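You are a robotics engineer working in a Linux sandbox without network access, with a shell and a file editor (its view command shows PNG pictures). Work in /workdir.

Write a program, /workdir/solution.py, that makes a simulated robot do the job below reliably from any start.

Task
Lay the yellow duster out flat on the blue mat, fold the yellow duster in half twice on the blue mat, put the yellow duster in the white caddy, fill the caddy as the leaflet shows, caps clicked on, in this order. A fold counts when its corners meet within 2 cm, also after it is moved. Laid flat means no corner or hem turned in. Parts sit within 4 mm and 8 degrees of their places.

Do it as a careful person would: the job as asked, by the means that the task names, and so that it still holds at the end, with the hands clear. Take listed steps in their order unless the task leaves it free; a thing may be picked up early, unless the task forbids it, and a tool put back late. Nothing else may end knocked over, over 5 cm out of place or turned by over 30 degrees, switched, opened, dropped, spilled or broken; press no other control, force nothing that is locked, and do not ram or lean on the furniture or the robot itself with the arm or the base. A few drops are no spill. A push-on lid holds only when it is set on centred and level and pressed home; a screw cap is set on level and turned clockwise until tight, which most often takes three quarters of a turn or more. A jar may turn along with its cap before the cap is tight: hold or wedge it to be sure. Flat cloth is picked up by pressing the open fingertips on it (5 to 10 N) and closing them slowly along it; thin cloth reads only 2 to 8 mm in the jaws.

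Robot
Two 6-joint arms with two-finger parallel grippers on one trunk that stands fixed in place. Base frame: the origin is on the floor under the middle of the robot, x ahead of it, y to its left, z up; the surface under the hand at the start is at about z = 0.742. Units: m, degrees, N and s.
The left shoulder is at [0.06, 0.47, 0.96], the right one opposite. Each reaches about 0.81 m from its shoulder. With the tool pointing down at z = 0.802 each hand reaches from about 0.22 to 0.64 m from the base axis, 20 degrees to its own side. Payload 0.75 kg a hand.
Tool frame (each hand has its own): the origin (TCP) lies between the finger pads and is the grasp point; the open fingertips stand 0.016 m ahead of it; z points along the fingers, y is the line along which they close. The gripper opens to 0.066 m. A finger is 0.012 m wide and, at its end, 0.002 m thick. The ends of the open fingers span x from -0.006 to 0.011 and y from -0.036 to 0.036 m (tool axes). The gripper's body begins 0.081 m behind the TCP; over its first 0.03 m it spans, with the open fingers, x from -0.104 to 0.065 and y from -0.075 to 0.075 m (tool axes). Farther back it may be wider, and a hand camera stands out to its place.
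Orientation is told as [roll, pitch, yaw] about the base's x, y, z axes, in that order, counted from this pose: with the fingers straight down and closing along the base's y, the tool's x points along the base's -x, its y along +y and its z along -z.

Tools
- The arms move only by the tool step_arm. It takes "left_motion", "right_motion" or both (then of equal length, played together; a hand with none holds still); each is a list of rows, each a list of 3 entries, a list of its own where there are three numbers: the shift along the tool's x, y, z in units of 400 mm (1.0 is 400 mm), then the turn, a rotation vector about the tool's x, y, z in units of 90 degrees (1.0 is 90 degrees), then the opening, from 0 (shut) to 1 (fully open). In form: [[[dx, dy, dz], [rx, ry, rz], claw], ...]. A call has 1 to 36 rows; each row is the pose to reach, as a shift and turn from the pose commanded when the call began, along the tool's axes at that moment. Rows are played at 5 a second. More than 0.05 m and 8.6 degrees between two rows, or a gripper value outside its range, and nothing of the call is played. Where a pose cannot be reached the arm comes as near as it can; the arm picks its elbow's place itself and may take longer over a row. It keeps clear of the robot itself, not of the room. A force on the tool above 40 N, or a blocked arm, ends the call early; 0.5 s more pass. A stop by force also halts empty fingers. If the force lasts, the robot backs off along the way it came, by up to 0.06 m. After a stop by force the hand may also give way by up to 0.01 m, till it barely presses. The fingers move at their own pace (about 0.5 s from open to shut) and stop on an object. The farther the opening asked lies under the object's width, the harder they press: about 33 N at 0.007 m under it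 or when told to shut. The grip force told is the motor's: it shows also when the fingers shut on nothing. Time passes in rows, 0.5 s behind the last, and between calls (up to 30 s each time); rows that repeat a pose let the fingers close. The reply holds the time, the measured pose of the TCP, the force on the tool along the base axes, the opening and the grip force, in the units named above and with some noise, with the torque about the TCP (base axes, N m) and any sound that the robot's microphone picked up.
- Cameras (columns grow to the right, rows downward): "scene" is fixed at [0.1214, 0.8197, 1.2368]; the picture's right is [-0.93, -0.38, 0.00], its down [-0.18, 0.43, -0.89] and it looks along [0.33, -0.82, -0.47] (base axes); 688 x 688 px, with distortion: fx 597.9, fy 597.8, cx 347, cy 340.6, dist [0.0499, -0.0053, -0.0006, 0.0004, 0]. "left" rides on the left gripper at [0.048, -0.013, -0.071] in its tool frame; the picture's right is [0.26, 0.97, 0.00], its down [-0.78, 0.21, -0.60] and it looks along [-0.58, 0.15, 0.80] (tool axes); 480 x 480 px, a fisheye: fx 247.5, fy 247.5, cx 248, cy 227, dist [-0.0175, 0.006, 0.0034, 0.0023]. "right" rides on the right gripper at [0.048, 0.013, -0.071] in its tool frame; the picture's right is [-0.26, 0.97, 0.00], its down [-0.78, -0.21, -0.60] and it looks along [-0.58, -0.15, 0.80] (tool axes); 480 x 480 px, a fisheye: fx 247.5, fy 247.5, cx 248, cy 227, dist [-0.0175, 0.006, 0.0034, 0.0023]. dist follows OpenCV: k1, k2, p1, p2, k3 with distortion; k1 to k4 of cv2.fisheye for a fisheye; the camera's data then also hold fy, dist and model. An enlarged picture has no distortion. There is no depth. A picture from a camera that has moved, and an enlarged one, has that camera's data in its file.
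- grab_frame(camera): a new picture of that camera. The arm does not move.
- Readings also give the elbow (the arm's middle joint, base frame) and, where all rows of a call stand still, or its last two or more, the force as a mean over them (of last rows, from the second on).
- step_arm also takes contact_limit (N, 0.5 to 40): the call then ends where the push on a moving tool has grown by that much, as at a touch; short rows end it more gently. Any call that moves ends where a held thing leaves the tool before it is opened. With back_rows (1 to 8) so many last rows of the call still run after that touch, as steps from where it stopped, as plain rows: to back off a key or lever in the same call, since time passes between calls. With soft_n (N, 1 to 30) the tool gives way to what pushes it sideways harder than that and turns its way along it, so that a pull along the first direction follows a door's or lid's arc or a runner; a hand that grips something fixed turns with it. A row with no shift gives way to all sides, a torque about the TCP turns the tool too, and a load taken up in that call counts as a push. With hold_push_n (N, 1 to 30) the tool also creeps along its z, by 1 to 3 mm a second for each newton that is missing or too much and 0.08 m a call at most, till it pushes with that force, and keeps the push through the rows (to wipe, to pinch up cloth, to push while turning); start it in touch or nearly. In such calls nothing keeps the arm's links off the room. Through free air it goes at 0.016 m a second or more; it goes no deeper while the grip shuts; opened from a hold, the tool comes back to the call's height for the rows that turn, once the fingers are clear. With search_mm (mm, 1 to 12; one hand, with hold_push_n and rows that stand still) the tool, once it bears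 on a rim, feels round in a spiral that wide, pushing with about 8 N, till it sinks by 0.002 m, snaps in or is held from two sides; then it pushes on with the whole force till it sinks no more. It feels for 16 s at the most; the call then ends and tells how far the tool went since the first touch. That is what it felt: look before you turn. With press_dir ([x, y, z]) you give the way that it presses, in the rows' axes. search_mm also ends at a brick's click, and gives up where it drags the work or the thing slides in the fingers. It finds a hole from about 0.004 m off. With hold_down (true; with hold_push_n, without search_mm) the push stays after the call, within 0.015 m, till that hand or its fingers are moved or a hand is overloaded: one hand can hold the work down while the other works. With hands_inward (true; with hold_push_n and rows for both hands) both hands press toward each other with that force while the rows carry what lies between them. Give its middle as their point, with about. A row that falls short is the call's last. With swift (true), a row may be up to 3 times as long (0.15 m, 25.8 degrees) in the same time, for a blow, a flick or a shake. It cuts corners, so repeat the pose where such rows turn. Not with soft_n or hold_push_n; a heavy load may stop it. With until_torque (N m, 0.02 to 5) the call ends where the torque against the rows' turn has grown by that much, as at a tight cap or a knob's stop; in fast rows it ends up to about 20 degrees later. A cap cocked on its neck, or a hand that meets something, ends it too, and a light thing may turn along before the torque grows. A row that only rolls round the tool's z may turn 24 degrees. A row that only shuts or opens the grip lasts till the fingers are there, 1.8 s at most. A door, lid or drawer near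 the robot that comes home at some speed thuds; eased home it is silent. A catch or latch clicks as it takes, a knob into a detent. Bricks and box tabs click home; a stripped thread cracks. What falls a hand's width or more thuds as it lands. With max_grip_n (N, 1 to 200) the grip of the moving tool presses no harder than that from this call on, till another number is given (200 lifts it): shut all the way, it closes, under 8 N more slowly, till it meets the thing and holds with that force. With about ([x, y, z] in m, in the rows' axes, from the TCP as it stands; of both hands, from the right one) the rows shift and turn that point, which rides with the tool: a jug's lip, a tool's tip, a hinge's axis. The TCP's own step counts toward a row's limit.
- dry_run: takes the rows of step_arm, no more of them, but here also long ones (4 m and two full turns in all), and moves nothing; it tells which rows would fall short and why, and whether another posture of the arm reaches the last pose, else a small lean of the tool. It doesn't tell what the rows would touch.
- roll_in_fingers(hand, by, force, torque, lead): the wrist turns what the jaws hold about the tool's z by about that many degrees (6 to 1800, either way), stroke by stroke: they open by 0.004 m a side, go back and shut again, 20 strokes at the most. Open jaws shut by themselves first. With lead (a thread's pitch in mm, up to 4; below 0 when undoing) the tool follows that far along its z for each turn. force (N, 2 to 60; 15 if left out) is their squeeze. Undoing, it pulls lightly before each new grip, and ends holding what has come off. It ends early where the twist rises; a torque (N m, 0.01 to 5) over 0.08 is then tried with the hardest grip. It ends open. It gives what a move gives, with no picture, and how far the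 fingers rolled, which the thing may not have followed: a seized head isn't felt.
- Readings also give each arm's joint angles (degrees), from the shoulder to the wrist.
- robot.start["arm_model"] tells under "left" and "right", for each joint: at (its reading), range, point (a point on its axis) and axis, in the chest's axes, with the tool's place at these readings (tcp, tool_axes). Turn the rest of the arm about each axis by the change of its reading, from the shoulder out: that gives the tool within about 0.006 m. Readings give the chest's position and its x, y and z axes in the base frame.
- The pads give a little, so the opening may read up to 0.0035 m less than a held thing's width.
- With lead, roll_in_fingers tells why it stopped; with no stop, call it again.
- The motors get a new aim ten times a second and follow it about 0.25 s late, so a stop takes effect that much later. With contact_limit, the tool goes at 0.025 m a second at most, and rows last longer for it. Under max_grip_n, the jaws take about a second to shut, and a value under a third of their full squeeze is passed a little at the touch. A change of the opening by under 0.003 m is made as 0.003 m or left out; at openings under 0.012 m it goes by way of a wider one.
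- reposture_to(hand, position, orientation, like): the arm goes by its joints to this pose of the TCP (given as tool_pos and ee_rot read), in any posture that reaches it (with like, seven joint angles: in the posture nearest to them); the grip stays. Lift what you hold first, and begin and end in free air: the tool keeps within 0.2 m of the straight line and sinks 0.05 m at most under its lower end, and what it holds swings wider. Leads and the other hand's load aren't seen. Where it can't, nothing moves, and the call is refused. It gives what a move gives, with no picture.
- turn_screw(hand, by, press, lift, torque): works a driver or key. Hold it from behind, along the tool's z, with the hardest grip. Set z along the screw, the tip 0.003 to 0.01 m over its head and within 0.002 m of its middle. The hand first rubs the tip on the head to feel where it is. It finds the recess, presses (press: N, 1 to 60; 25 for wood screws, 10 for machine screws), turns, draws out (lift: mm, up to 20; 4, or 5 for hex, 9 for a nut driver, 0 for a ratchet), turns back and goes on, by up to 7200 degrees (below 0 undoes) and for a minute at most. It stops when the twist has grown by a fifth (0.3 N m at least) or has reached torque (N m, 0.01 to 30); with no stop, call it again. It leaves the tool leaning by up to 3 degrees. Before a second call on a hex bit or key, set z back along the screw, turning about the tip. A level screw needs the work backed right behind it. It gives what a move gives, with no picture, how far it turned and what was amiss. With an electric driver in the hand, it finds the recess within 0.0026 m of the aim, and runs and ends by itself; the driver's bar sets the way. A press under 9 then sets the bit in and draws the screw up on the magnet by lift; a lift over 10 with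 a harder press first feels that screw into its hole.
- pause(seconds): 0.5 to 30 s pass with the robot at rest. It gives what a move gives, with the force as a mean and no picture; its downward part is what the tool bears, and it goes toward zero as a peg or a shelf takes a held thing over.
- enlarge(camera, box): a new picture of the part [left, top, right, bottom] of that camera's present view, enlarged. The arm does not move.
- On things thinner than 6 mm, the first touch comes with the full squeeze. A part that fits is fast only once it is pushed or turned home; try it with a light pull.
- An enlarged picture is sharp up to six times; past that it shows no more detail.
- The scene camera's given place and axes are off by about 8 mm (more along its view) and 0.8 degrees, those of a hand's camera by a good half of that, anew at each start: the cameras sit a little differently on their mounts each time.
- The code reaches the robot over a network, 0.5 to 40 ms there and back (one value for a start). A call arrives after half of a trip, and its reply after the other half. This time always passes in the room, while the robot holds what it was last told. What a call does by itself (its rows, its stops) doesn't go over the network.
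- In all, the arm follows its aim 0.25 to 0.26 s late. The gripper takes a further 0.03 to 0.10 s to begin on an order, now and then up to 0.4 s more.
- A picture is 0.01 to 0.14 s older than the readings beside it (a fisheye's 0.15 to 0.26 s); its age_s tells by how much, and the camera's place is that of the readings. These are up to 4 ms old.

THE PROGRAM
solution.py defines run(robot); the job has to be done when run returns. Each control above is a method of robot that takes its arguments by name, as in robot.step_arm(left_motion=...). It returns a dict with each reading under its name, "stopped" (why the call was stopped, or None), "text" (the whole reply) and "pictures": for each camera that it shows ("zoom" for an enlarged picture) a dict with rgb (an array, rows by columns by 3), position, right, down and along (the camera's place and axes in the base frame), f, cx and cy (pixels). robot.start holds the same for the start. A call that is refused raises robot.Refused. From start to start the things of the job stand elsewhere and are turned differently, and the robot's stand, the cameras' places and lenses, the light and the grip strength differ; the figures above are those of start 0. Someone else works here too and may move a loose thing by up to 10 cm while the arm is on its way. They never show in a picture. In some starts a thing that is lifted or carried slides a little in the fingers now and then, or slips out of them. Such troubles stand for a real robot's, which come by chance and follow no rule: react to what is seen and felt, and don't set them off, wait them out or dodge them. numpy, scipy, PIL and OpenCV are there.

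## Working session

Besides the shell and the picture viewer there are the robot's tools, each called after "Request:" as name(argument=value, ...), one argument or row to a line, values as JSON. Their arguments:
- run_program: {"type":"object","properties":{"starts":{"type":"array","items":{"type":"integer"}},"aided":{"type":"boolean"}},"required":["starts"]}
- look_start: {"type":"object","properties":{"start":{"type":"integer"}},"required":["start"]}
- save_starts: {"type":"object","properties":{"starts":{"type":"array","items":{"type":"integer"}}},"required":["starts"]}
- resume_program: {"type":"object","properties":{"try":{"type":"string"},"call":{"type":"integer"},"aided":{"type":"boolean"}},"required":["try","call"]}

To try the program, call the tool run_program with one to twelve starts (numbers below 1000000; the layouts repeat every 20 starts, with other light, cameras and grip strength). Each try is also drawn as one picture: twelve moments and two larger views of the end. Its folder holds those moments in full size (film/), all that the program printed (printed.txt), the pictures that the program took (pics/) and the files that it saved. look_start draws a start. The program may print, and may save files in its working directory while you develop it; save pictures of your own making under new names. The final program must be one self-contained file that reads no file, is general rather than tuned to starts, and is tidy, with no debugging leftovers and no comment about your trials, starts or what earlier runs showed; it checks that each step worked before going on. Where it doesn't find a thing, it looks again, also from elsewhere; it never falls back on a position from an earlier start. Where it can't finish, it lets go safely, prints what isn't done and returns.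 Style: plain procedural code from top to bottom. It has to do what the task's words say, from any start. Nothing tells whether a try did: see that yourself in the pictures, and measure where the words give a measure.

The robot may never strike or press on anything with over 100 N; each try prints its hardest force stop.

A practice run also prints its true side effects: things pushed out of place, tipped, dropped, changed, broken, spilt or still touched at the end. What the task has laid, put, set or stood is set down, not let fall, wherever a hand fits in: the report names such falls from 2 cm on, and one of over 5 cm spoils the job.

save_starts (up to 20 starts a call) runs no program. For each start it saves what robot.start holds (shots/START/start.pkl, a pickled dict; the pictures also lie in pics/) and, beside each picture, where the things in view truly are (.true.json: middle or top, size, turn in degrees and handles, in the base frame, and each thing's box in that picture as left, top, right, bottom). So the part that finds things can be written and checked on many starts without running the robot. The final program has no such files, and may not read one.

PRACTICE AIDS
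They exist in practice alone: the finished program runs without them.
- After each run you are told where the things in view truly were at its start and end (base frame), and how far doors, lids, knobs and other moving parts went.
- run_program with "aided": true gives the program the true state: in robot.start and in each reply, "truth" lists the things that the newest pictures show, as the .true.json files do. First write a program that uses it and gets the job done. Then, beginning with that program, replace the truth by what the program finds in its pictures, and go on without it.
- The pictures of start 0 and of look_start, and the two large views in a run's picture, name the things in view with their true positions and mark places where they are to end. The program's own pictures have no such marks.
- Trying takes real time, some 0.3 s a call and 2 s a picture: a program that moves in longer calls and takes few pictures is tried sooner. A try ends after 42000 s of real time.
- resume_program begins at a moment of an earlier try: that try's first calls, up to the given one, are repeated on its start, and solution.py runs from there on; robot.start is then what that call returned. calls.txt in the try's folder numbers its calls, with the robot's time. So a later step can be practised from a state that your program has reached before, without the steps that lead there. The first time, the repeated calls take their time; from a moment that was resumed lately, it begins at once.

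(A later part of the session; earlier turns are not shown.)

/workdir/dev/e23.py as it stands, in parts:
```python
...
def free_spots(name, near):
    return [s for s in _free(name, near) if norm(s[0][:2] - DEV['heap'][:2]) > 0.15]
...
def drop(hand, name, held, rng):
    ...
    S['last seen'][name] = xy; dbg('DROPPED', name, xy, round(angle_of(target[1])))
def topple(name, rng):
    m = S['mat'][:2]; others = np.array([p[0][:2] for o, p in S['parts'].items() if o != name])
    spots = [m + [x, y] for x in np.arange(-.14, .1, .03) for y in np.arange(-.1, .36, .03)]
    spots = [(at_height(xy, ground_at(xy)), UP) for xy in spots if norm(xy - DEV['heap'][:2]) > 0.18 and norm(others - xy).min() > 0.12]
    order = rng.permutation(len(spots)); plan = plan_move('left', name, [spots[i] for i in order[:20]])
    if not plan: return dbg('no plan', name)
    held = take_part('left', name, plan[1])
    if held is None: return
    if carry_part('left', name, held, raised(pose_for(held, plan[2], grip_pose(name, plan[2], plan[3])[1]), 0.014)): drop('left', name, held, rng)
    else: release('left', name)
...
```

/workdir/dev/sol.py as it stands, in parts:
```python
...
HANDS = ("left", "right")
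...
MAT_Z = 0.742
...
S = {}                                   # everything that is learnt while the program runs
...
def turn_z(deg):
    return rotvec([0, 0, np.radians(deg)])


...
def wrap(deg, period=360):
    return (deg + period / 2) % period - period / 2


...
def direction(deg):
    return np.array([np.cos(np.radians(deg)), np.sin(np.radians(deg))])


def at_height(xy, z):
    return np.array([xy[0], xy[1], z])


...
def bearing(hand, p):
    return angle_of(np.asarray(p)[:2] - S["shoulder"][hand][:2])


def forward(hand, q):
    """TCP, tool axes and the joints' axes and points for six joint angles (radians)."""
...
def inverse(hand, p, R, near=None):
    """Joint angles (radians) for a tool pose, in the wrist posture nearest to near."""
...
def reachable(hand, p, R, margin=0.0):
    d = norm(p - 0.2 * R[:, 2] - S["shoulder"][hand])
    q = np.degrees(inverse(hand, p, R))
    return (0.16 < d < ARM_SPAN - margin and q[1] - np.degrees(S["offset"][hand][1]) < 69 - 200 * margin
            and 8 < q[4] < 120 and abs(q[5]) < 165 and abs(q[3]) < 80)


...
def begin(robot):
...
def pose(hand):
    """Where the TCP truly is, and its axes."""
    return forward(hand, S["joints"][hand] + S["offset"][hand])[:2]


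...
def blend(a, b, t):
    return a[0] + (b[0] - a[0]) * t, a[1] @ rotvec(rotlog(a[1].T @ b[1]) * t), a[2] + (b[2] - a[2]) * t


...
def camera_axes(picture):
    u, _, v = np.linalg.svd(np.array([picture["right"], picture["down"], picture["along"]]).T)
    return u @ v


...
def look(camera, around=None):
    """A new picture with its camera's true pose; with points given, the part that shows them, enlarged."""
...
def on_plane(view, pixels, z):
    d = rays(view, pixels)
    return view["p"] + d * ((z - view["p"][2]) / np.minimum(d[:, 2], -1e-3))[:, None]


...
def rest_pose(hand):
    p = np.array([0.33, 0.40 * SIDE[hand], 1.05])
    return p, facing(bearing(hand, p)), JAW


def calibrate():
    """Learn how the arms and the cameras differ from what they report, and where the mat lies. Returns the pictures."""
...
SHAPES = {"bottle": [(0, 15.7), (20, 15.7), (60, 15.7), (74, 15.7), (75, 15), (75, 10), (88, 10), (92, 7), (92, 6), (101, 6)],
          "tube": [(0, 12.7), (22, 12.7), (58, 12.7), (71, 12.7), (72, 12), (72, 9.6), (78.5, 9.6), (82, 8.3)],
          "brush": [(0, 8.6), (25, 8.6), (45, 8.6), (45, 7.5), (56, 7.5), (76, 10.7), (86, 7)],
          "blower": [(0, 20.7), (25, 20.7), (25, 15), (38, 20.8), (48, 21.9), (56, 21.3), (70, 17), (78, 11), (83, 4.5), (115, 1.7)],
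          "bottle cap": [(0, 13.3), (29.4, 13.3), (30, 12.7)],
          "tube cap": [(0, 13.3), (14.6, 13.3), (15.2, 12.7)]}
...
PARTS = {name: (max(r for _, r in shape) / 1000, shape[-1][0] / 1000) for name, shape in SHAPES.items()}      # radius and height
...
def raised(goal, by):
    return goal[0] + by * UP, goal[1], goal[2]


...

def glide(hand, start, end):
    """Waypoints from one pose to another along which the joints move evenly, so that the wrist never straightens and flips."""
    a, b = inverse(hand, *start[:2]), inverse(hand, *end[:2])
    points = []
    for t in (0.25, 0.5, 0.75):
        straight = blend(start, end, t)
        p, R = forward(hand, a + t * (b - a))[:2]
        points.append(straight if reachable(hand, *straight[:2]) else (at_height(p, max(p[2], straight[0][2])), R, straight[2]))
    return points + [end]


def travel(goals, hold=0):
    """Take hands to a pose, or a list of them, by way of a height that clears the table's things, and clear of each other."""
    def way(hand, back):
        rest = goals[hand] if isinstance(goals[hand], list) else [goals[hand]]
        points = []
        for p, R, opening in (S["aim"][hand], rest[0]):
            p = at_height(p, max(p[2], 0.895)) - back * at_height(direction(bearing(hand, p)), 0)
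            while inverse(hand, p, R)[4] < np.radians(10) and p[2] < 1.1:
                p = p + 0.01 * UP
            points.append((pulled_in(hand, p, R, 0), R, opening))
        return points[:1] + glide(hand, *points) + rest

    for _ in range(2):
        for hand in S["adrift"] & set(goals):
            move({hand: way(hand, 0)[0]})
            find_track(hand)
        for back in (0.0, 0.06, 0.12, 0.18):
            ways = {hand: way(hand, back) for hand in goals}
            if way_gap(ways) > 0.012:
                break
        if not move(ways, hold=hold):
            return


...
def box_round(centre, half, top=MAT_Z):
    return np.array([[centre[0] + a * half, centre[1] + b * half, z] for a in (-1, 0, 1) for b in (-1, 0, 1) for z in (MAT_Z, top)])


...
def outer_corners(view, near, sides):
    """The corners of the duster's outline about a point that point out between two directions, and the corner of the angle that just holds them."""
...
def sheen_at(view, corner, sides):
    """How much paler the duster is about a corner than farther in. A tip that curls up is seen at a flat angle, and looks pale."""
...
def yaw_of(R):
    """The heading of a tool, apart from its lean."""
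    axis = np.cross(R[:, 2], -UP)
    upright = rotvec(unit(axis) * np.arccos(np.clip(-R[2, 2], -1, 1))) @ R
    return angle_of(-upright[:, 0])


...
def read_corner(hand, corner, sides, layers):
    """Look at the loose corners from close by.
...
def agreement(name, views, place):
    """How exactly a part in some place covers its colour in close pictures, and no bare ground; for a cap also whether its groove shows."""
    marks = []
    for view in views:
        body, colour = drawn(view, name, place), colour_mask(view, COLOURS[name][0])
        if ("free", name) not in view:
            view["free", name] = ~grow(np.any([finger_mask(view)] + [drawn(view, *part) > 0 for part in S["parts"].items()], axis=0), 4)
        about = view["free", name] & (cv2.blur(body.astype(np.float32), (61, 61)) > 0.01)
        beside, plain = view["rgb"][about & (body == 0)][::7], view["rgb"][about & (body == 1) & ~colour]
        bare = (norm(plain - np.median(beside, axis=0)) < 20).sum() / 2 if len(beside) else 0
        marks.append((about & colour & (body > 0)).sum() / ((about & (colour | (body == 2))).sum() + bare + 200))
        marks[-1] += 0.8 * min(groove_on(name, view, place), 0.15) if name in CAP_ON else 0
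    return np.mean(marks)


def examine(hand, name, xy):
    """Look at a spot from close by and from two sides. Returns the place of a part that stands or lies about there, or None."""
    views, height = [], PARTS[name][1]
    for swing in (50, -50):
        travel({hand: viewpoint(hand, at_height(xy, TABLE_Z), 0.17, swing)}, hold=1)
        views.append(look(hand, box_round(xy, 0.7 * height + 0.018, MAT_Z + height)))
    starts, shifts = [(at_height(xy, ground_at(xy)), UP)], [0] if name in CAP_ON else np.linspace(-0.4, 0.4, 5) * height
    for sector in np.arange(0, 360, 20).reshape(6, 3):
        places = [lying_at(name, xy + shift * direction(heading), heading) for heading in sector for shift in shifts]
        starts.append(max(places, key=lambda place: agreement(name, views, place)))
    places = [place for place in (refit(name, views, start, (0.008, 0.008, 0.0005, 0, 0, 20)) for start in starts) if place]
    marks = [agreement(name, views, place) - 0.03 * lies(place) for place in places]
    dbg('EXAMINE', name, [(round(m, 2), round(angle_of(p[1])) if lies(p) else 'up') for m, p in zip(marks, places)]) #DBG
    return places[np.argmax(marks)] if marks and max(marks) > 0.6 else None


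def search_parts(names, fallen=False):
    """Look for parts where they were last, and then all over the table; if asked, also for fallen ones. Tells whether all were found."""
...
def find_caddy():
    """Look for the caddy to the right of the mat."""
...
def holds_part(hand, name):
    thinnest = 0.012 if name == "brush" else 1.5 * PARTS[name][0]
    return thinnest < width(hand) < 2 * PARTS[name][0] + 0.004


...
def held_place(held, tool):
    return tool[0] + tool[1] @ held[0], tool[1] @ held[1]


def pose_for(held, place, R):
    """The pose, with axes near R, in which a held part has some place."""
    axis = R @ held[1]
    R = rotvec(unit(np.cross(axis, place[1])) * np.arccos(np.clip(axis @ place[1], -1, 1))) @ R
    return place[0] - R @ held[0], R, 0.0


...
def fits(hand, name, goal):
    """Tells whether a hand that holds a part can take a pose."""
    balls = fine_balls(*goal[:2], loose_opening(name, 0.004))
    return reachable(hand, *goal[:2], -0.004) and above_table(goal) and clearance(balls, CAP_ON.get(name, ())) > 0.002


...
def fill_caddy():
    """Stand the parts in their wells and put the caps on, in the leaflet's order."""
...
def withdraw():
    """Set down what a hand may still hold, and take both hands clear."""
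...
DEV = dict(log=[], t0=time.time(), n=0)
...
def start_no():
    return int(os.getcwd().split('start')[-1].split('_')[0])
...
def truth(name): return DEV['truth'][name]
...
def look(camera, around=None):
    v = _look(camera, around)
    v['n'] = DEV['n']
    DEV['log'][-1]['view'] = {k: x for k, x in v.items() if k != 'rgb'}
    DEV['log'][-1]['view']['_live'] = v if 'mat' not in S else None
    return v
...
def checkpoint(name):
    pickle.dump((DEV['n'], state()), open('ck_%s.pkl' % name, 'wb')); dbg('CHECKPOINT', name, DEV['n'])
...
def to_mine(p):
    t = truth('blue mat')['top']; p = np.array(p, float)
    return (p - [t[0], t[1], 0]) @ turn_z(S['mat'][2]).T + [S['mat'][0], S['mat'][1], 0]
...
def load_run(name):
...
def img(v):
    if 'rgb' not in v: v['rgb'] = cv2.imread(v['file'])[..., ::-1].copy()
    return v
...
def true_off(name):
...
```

View /workdir/v/a.png

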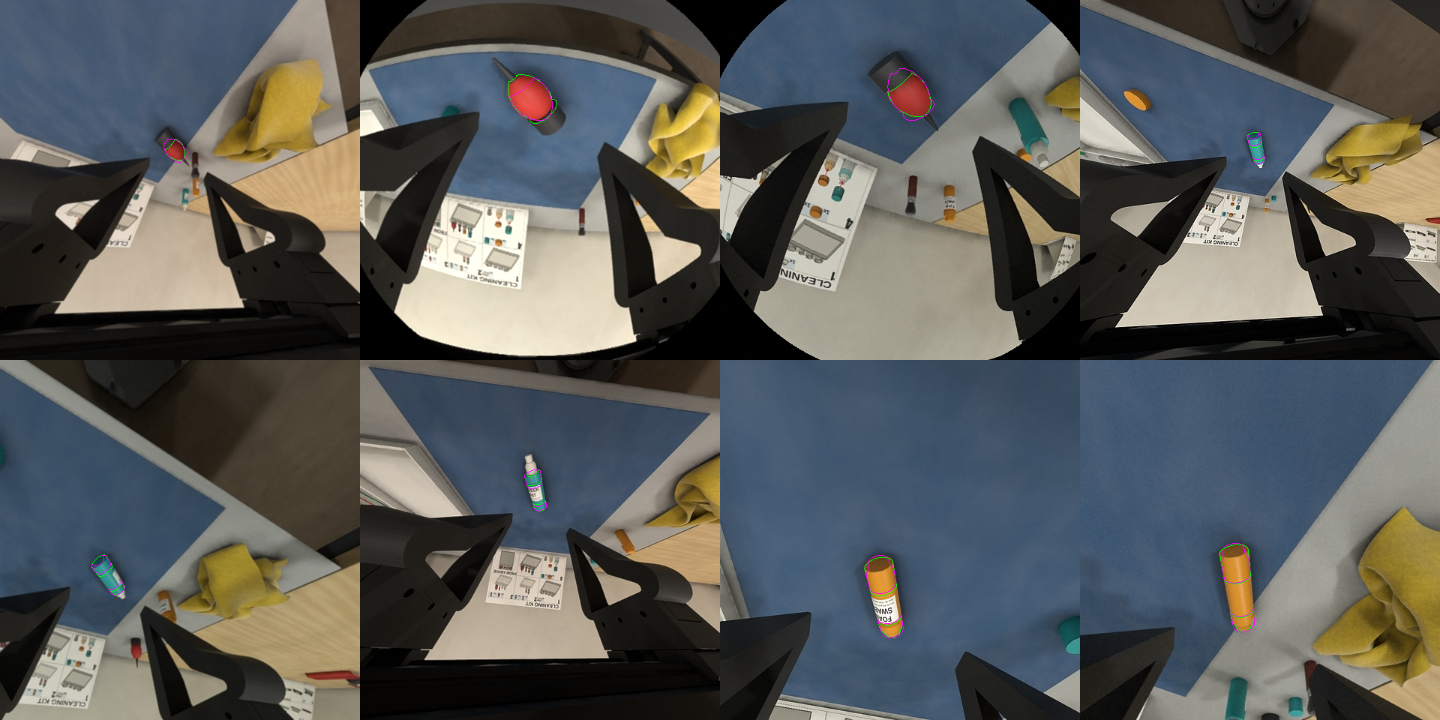

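```bash
cd /workdir && python3 - <<'E'
import sys; sys.path.insert(0,'dev')
import sol; from sol import *
log,vs=load_run('069_start5721')
for e in log[55:76]+log[103:116]:
    if 't' in e: print(e['n'],round(e['t']),e['call'],[k[0] for k in e['kw'] if 'motion' in k],np.round(e['right_joint angles']).astype(int).tolist(),np.round(e['left_joint angles']).astype(int).tolist(),e['stopped'] or '', 'reach' in e['text'])
for e in log[55:]:
    if 'reach' in e.get('text',''): print(e['n'],e['text'][:500]); break
print(log[-2]['text'][:400])
E
grep -c . runs/069_start5721/calls.txt; grep -l "reposture" runs/069_*/calls.txt | xargs grep -c reposture
```

```text
56 84 step_arm ['r', 'l'] [45, 59, 0, 58, 58, 38, -93] [14, -16, 0, 108, 2, 87, 1]  False
58 86 step_arm ['r'] [46, 67, 0, 49, 56, 37, -89] [14, -16, 0, 108, 2, 87, 1]  False
59 86 step_arm ['r'] [46, 68, 0, 48, 55, 38, -88] [14, -16, 0, 108, 2, 87, 1]  False
60 87 step_arm ['r'] [46, 67, 0, 48, 56, 37, -89] [14, -16, 0, 108, 2, 87, 1]  False
61 88 step_arm ['r'] [46, 67, 0, 48, 56, 37, -89] [14, -16, 0, 108, 2, 87, 1]  False
62 90 step_arm ['r'] [46, 68, 0, 47, 55, 38, -89] [14, -16, 0, 108, 2, 87, 1]  False
63 96 step_arm ['r'] [65, 61, 0, 51, -43, 48, -103] [14, -16, 0, 108, 2, 87, 1]  False
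65 97 step_arm ['r'] [65, 62, 0, 51, -41, 49, -106] [14, -16, 0, 108, 2, 87, 1]  False
66 99 step_arm ['r'] [65, 64, 0, 49, -41, 48, -105] [14, -16, 0, 108, 2, 87, 1]  False
67 100 step_arm ['r'] [65, 64, 0, 49, -41, 49, -105] [14, -16, 0, 108, 2, 87, 1]  False
68 102 step_arm ['r'] [66, 56, 0, 56, -41, 49, -104] [14, -16, 0, 108, 2, 87, 1]  False
69 106 step_arm ['l', 'r'] [48, 8, 0, 105, -11, 36, -174] [23, -4, 0, 101, 9, 77, -27]  True
70 107 step_arm ['r'] [48, 8, 0, 105, -12, 36, -174] [23, -4, 0, 101, 9, 77, -27]  False
71 108 reposture_to [] [48, 8, 0, 105, -12, 36, -174] [23, -4, 0, 101, 9, 77, -27]  False
72 109 step_arm ['l'] [48, 8, 0, 105, -12, 36, -174] [23, -4, 0, 101, 9, 77, -27]  False
73 110 reposture_to [] [48, 8, 0, 105, -12, 36, -174] [23, -4, 0, 101, 9, 77, -27]  False
74 110 step_arm ['l', 'r'] [48, 8, 0, 106, -12, 36, -174] [23, -3, 0, 101, 9, 76, -28]  True
76 112 step_arm ['r'] [48, 7, 0, 106, -12, 35, -174] [23, -3, 0, 101, 9, 76, -28]  False
104 139 step_arm ['r'] [48, 6, 0, 109, -12, 35, -174] [34, 26, 0, 86, 22, 59, -70]  False
105 140 reposture_to [] [48, 6, 0, 109, -12, 35, -174] [34, 26, 0, 86, 22, 59, -70]  False
106 141 step_arm ['l', 'r'] [48, 6, 0, 109, -13, 35, -174] [32, 26, 0, 86, 22, 60, -70]  True
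107 142 step_arm ['r'] [48, 6, 0, 110, -13, 35, -174] [32, 26, 0, 86, 22, 59, -70]  False
108 142 reposture_to [] [48, 6, 0, 110, -13, 35, -174] [32, 26, 0, 86, 22, 59, -70]  False
109 144 step_arm ['l'] [48, 6, 0, 109, -13, 35, -174] [32, 26, 0, 87, 22, 59, -70]  False
110 145 reposture_to [] [48, 6, 0, 109, -13, 35, -174] [32, 26, 0, 87, 22, 59, -70]  False
111 146 step_arm ['l', 'r'] [48, 6, 0, 110, -13, 35, -174] [31, 26, 0, 87, 22, 59, -70]  True
113 147 step_arm ['r'] [48, 6, 0, 110, -13, 35, -174] [31, 26, 0, 87, 22, 59, -70]  False
114 148 reposture_to [] [48, 6, 0, 110, -13, 35, -174] [31, 26, 0, 87, 22, 59, -70]  False
115 148 step_arm ['l'] [48, 6, 0, 110, -13, 35, -174] [31, 26, 0, 87, 22, 59, -70]  False
116 149 reposture_to [] [48, 6, 0, 110, -13, 35, -174] [31, 26, 0, 87, 21, 59, -70]  False
69 t: 106.5
left_tool_pos: [0.3786, 0.3051, 1.028]
left_ee_rot: [-5.1, -8.9, -47.6]
left_force: [-4.8, 2.3, -2.1]
left_ft_torque: [0.11, 0.04, 0.05]
left_grip_width: 0.0656
left_grip_force: 0.1
left_joint angles: [22.7, -3.8, 0.0, 101.2, 8.6, 76.8, -26.9]
left_elbow: [0.097, 0.4548, 1.2631]
right_tool_pos: [0.4007, -0.1291, 0.9627]
right_ee_rot: [8.5, 31.4, -128.7]
right_force: [1.9, 6.0, 0.3]
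right_ft_torque: [0.13, 0.18, -0.36]
right_grip_width: 0.0539
right_grip_force: 0.0
right_joint angles: [4
t: 281.6
left_tool_pos: [0.6662, 0.4858, 0.9094]
left_ee_rot: [-1.6, -30.3, -37.2]
left_force: [-1.0, -0.6, -1.0]
left_ft_torque: [-0.01, -0.05, 0.03]
left_grip_width: 0.0656
left_grip_force: 0.1
left_joint angles: [-8.7, 41.2, 0.0, 61.2, 26.2, 59.5, -56.2]
left_elbow: [0.3002, 0.507, 1.1459]
right_tool_pos: [0.3458, -0.1916, 0.9401]
right_ee_rot: [7.2, 23.7, -130.7]
right_force: [1.1, -0.7, 0.2]

266
runs/069_start5720/calls.txt:2
runs/069_start5721/calls.txt:68
runs/069_start5722/calls.txt:2
runs/069_start5723/calls.txt:2
runs/069_start5724/calls.txt:2
runs/069_start5725/calls.txt:6
runs/069_start5726/calls.txt:2
runs/069_start5727/calls.txt:2
runs/069_start5728/calls.txt:2
runs/069_start5729/calls.txt:2
runs/069_start5730/calls.txt:2
runs/069_start5731/calls.txt:2
```

```bash
cd /workdir && python3 - <<'E'
def sub(f,a,b):
    s=open('src/'+f).read(); assert s.count(a)==1,(f,a,s.count(a)); open('src/'+f,'w').write(s.replace(a,b))
def cut(f,a,b,new):
    f='src/'+f; s=open(f).read(); i=s.index(a); j=s.index(b,i); open(f,'w').write(s[:i]+new+s[j:])
cut('f_clear.py','def glide(','def travel(','''def glide(hand, start, end):
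    """Waypoints from one pose to another along which the joints move evenly, so that the wrist never flips or winds up to its stop."""
    a, b = inverse(hand, *start[:2]), inverse(hand, *end[:2])
    steps = [(blend(start, end, t), a + t * (b - a)) for t in (0.25, 0.5, 0.75)]
    winds = any(abs(inverse(hand, *straight[:2])[5] - q[5]) > 2.0 for straight, q in steps)
    points = []
    for straight, q in steps:
        p, R = forward(hand, q)[:2]
        points.append(straight if reachable(hand, *straight[:2]) and not winds else (at_height(p, max(p[2], straight[0][2])), R, straight[2]))
    return points + [end]


''')
sub('k_partsee.py','''    views, height = [], PARTS[name][1]
''','''    views, (radius, height) = [], PARTS[name]
    about = [at_height(xy + (0.6 * height + 0.022) * direction(heading), MAT_Z + radius) for heading in range(0, 360, 45)]
''')
sub('k_partsee.py','look(hand, box_round(xy, 0.7 * height + 0.018, MAT_Z + height))','look(hand, np.array(about + [at_height(xy, MAT_Z + height + 0.01)]))')
sub('k_partsee.py','+ bare + 200))','+ bare + 50))')
E
python3 build.py && python3 dev/lint.py solution.py; cp solution.py dev/final_069b.py; cat > dev/t10.py <<'E'
import sys,glob,json,pickle; sys.path.insert(0,'/workdir/dev')
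import sol; from sol import *
sol.dbg=lambda *a:None
log,vs=load_run('069_start5721')
for k in (67,68):
    g=log[k]['aim']['right'] if k==67 else g
g=log[67]['aim']['right']; g=(at_height(g[0],.895),*g[1:])
print('unwind',[int(np.degrees(inverse('right',*p[:2])[5])) for p in [g]+glide('right',g,rest_pose('right'))])
# how often would the new condition change a recorded travel?
n=w=0
for run in ('064_start5645','064_start5657','066_start5643','066_start5648','064_start5640'):
    log,_=load_run(run)
    for e0,e1 in zip(log,log[1:]):
        for h in HANDS:
            if h in e0['aim'] and h+'_motion' in e1['kw']:
                s,t=e0['aim'][h],e1['aim'][h]; a,b=inverse(h,*s[:2]),inverse(h,*t[:2]); n+=1
                w+=any(abs(inverse(h,*blend(s,t,u)[:2])[5]-(a+u*(b-a))[5])>2.0 for u in (.25,.5,.75))
print('moves',n,'winding',w)
SIDES=np.array([[-1.,0],[0,1.]])
out=pickle.load(open('dev/curl_aided.pkl','rb')); load_run('064_start5645')
for cam in ('right','left'):
    rows=[]
    for o in out:
        if o['cam']!=cam: continue
        rim=o['top']+o['rim']@SIDES; sol.look=lambda *a:o['view']; sol.ground_at=lambda xy:o['z']-0.0072
        rows.append((o['name'],round(o['s3'],1),read_corner(cam,rim,SIDES,4)[3]))
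    print(cam,len(rows),'curled:',[(a,float(b)) for a,b,c in rows if c])
# the mat pictures of run 068
for d in sorted(glob.glob('runs/068_*')):
    hits=[]
    for f in sorted(glob.glob(d+'/pics/*_zoom.json'),key=lambda f:int(os.path.basename(f).split('_')[0])):
        k=int(os.path.basename(f).split('_')[0]); tray=[int(o['name'][-3:]) for o in out if o['name'].startswith('068'+d[-4:])]
        if not tray or not tray[0]-32<k<tray[0]-15: continue
        j={k:np.array(x) if isinstance(x,list) else x for k,x in json.load(open(f)).items()}
        if j['position'][2]>0.895: continue
        v=dict(j,camera='left',p=j['position'],R=camera_axes(j),file=f[:-4]+'png',hands=[]); img(v)
        c=on_plane(v,[[240,240]],.749)[0][:2]+0.016*SIDES.sum(0); rim=outer_corners(v,at_height(c,.747),SIDES)[1]
        hits.append((k,round(float(sheen_at(v,at_height(rim,.749),SIDES)),3)))
    print(d[-4:],hits)
E
python3 dev/t10.py; python3 dev/smoke.py 064_start5645 3
```

```text
unwind [-115, -86, -57, -28, 0]
moves 2353 winding 0
the second fold was not made | the folds shifted as the duster was taken up 0.007
the second fold was not made | None 0.007
the second fold was not made | None 0.007
False True False
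7
Traceback (most recent call last):
  File "/workdir/dev/t10.py", line 26, in <module>
    rows.append((o['name'],round(o['s3'],1),read_corner(cam,rim,SIDES,4)[3]))
                                            ~~~~~~~~~~~^^^^^^^^^^^^^^^^^
  File "/workdir/dev/sol.py", line 1595, in read_corner
    DEV['log'][-1]['view'].update(tag='ply%d' % layers, at=at, sides=sides, top=top, lower=[])  #DBG
    ~~~~~~~~~~^^^^
IndexError: list index out of range
```

```bash
cd /workdir && sed -i "s/^sol.dbg=lambda \*a:None/sol.dbg=lambda *a:None; DEV['log'].append(dict(view={}))/" dev/t10.py && grep -n "#DBG" src/j_fold.py | sed -n 1,6p | cut -c1-150; python3 dev/t10.py 2>&1 | tail -20; cat > dev/e24.py <<'E'
exec_src = None
E
python3 - <<'E'
s=open('/workdir/dev/e23.py').read()
s=s[:s.index('def topple(')]
s+='''_carry = carry_part
def carry_part(hand, name, held, goal):
    if DEV['victims'].get(name) not in (hand, 'any') or not holds_part(hand, name): return _carry(hand, name, held, goal)
    del DEV['victims'][name]
    here, there = [held_place(held, end)[0] for end in (S['aim'][hand], goal)]
    for spot in free_spots(name, here + DEV['rng'].uniform(0.4, 0.9) * (there - here))[:12]:
        R = turn_z(wrap(bearing(hand, spot[0]) - yaw_of(pose(hand)[1]))) @ pose(hand)[1]
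        g = raised(pose_for(held, spot, R), 0.014)
        if fits(hand, name, g):
            if _carry(hand, name, held, g): drop(hand, name, held, DEV['rng'])
            return False
    return _carry(hand, name, held, goal)
def body(robot):
    n = start_no(); DEV['rng'] = np.random.default_rng(n)
    DEV['victims'] = {'bottle cap': ['left', 'right'][n % 2], ['bottle', 'tube', 'blower', 'bottle', 'tube', 'brush'][n % 6]: ['any', 'right'][n // 2 % 2]}
    begin(robot); views = calibrate(); DEV['heap'] = to_mine(truth('yellow duster')['centre'])
    find_caddy(); search_parts(list(SHAPES)); checkpoint('found')
    try: fill_caddy(); print('filled')
    except GiveUp as e: print('gave up', e)
    withdraw()
    print('not toppled', DEV['victims'], 'clicks', S['clicks'], {k: true_off(k) for k in SHAPES})
'''
open('/workdir/dev/e24.py','w').write(s)
E
python3 build.py dev/e24.py
```

```text
25:    dbg('unreached', hand, np.round(xy, 3), height)  #DBG
48:    peek('left', 'hang', 0.14)  #DBG
52:    peek('left', 'down', 0.14)  #DBG
64:    snap(cloth, found and found[1], 'flat')  #DBG
93:        DEV['log'][-1]['view'].update(tag='ply%d' % layers, at=at, sides=sides, top=top, lower=[])  #DBG
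97:            DEV['log'][-1]['view'].update(lower=lower + [rim])  #DBG
unwind [-115, -86, -57, -28, 0]
moves 2353 winding 0
right 53 curled: [('0625597_520', 21.1), ('0685710_585', 20.6), ('0685710_590', 20.6), ('0685711_658', 16.2), ('0685713_449', 20.4), ('0685713_453', 20.4)]
left 87 curled: [('0625583_585', 31.3), ('0625583_590', 30.9), ('0625597_492', 22.8), ('0625597_496', 22.3), ('0625599_410', 20.0), ('0625599_414', 19.3), ('0635609_581', 20.9), ('0635618_455', 29.8), ('0645665_244', 21.6), ('0645665_248', 21.3)]
5702 [(580, 0.016), (584, 0.003)]
5708 []
5709 [(513, 0.023), (518, 0.029)]
5710 [(560, 0.111), (564, 0.091)]
5711 [(624, 0.115), (628, 0.074)]
5712 [(573, -0.004), (577, -0.009)]
5713 [(422, 0.096), (426, 0.079)]
5715 [(293, 0.007), (298, 0.011)]
5716 [(822, 0.03), (826, 0.016)]
5717 [(205, 0.005)]
5718 [(623, 0.046), (627, 0.043)]
5719 [(229, 0.01), (234, 0.01)]
```

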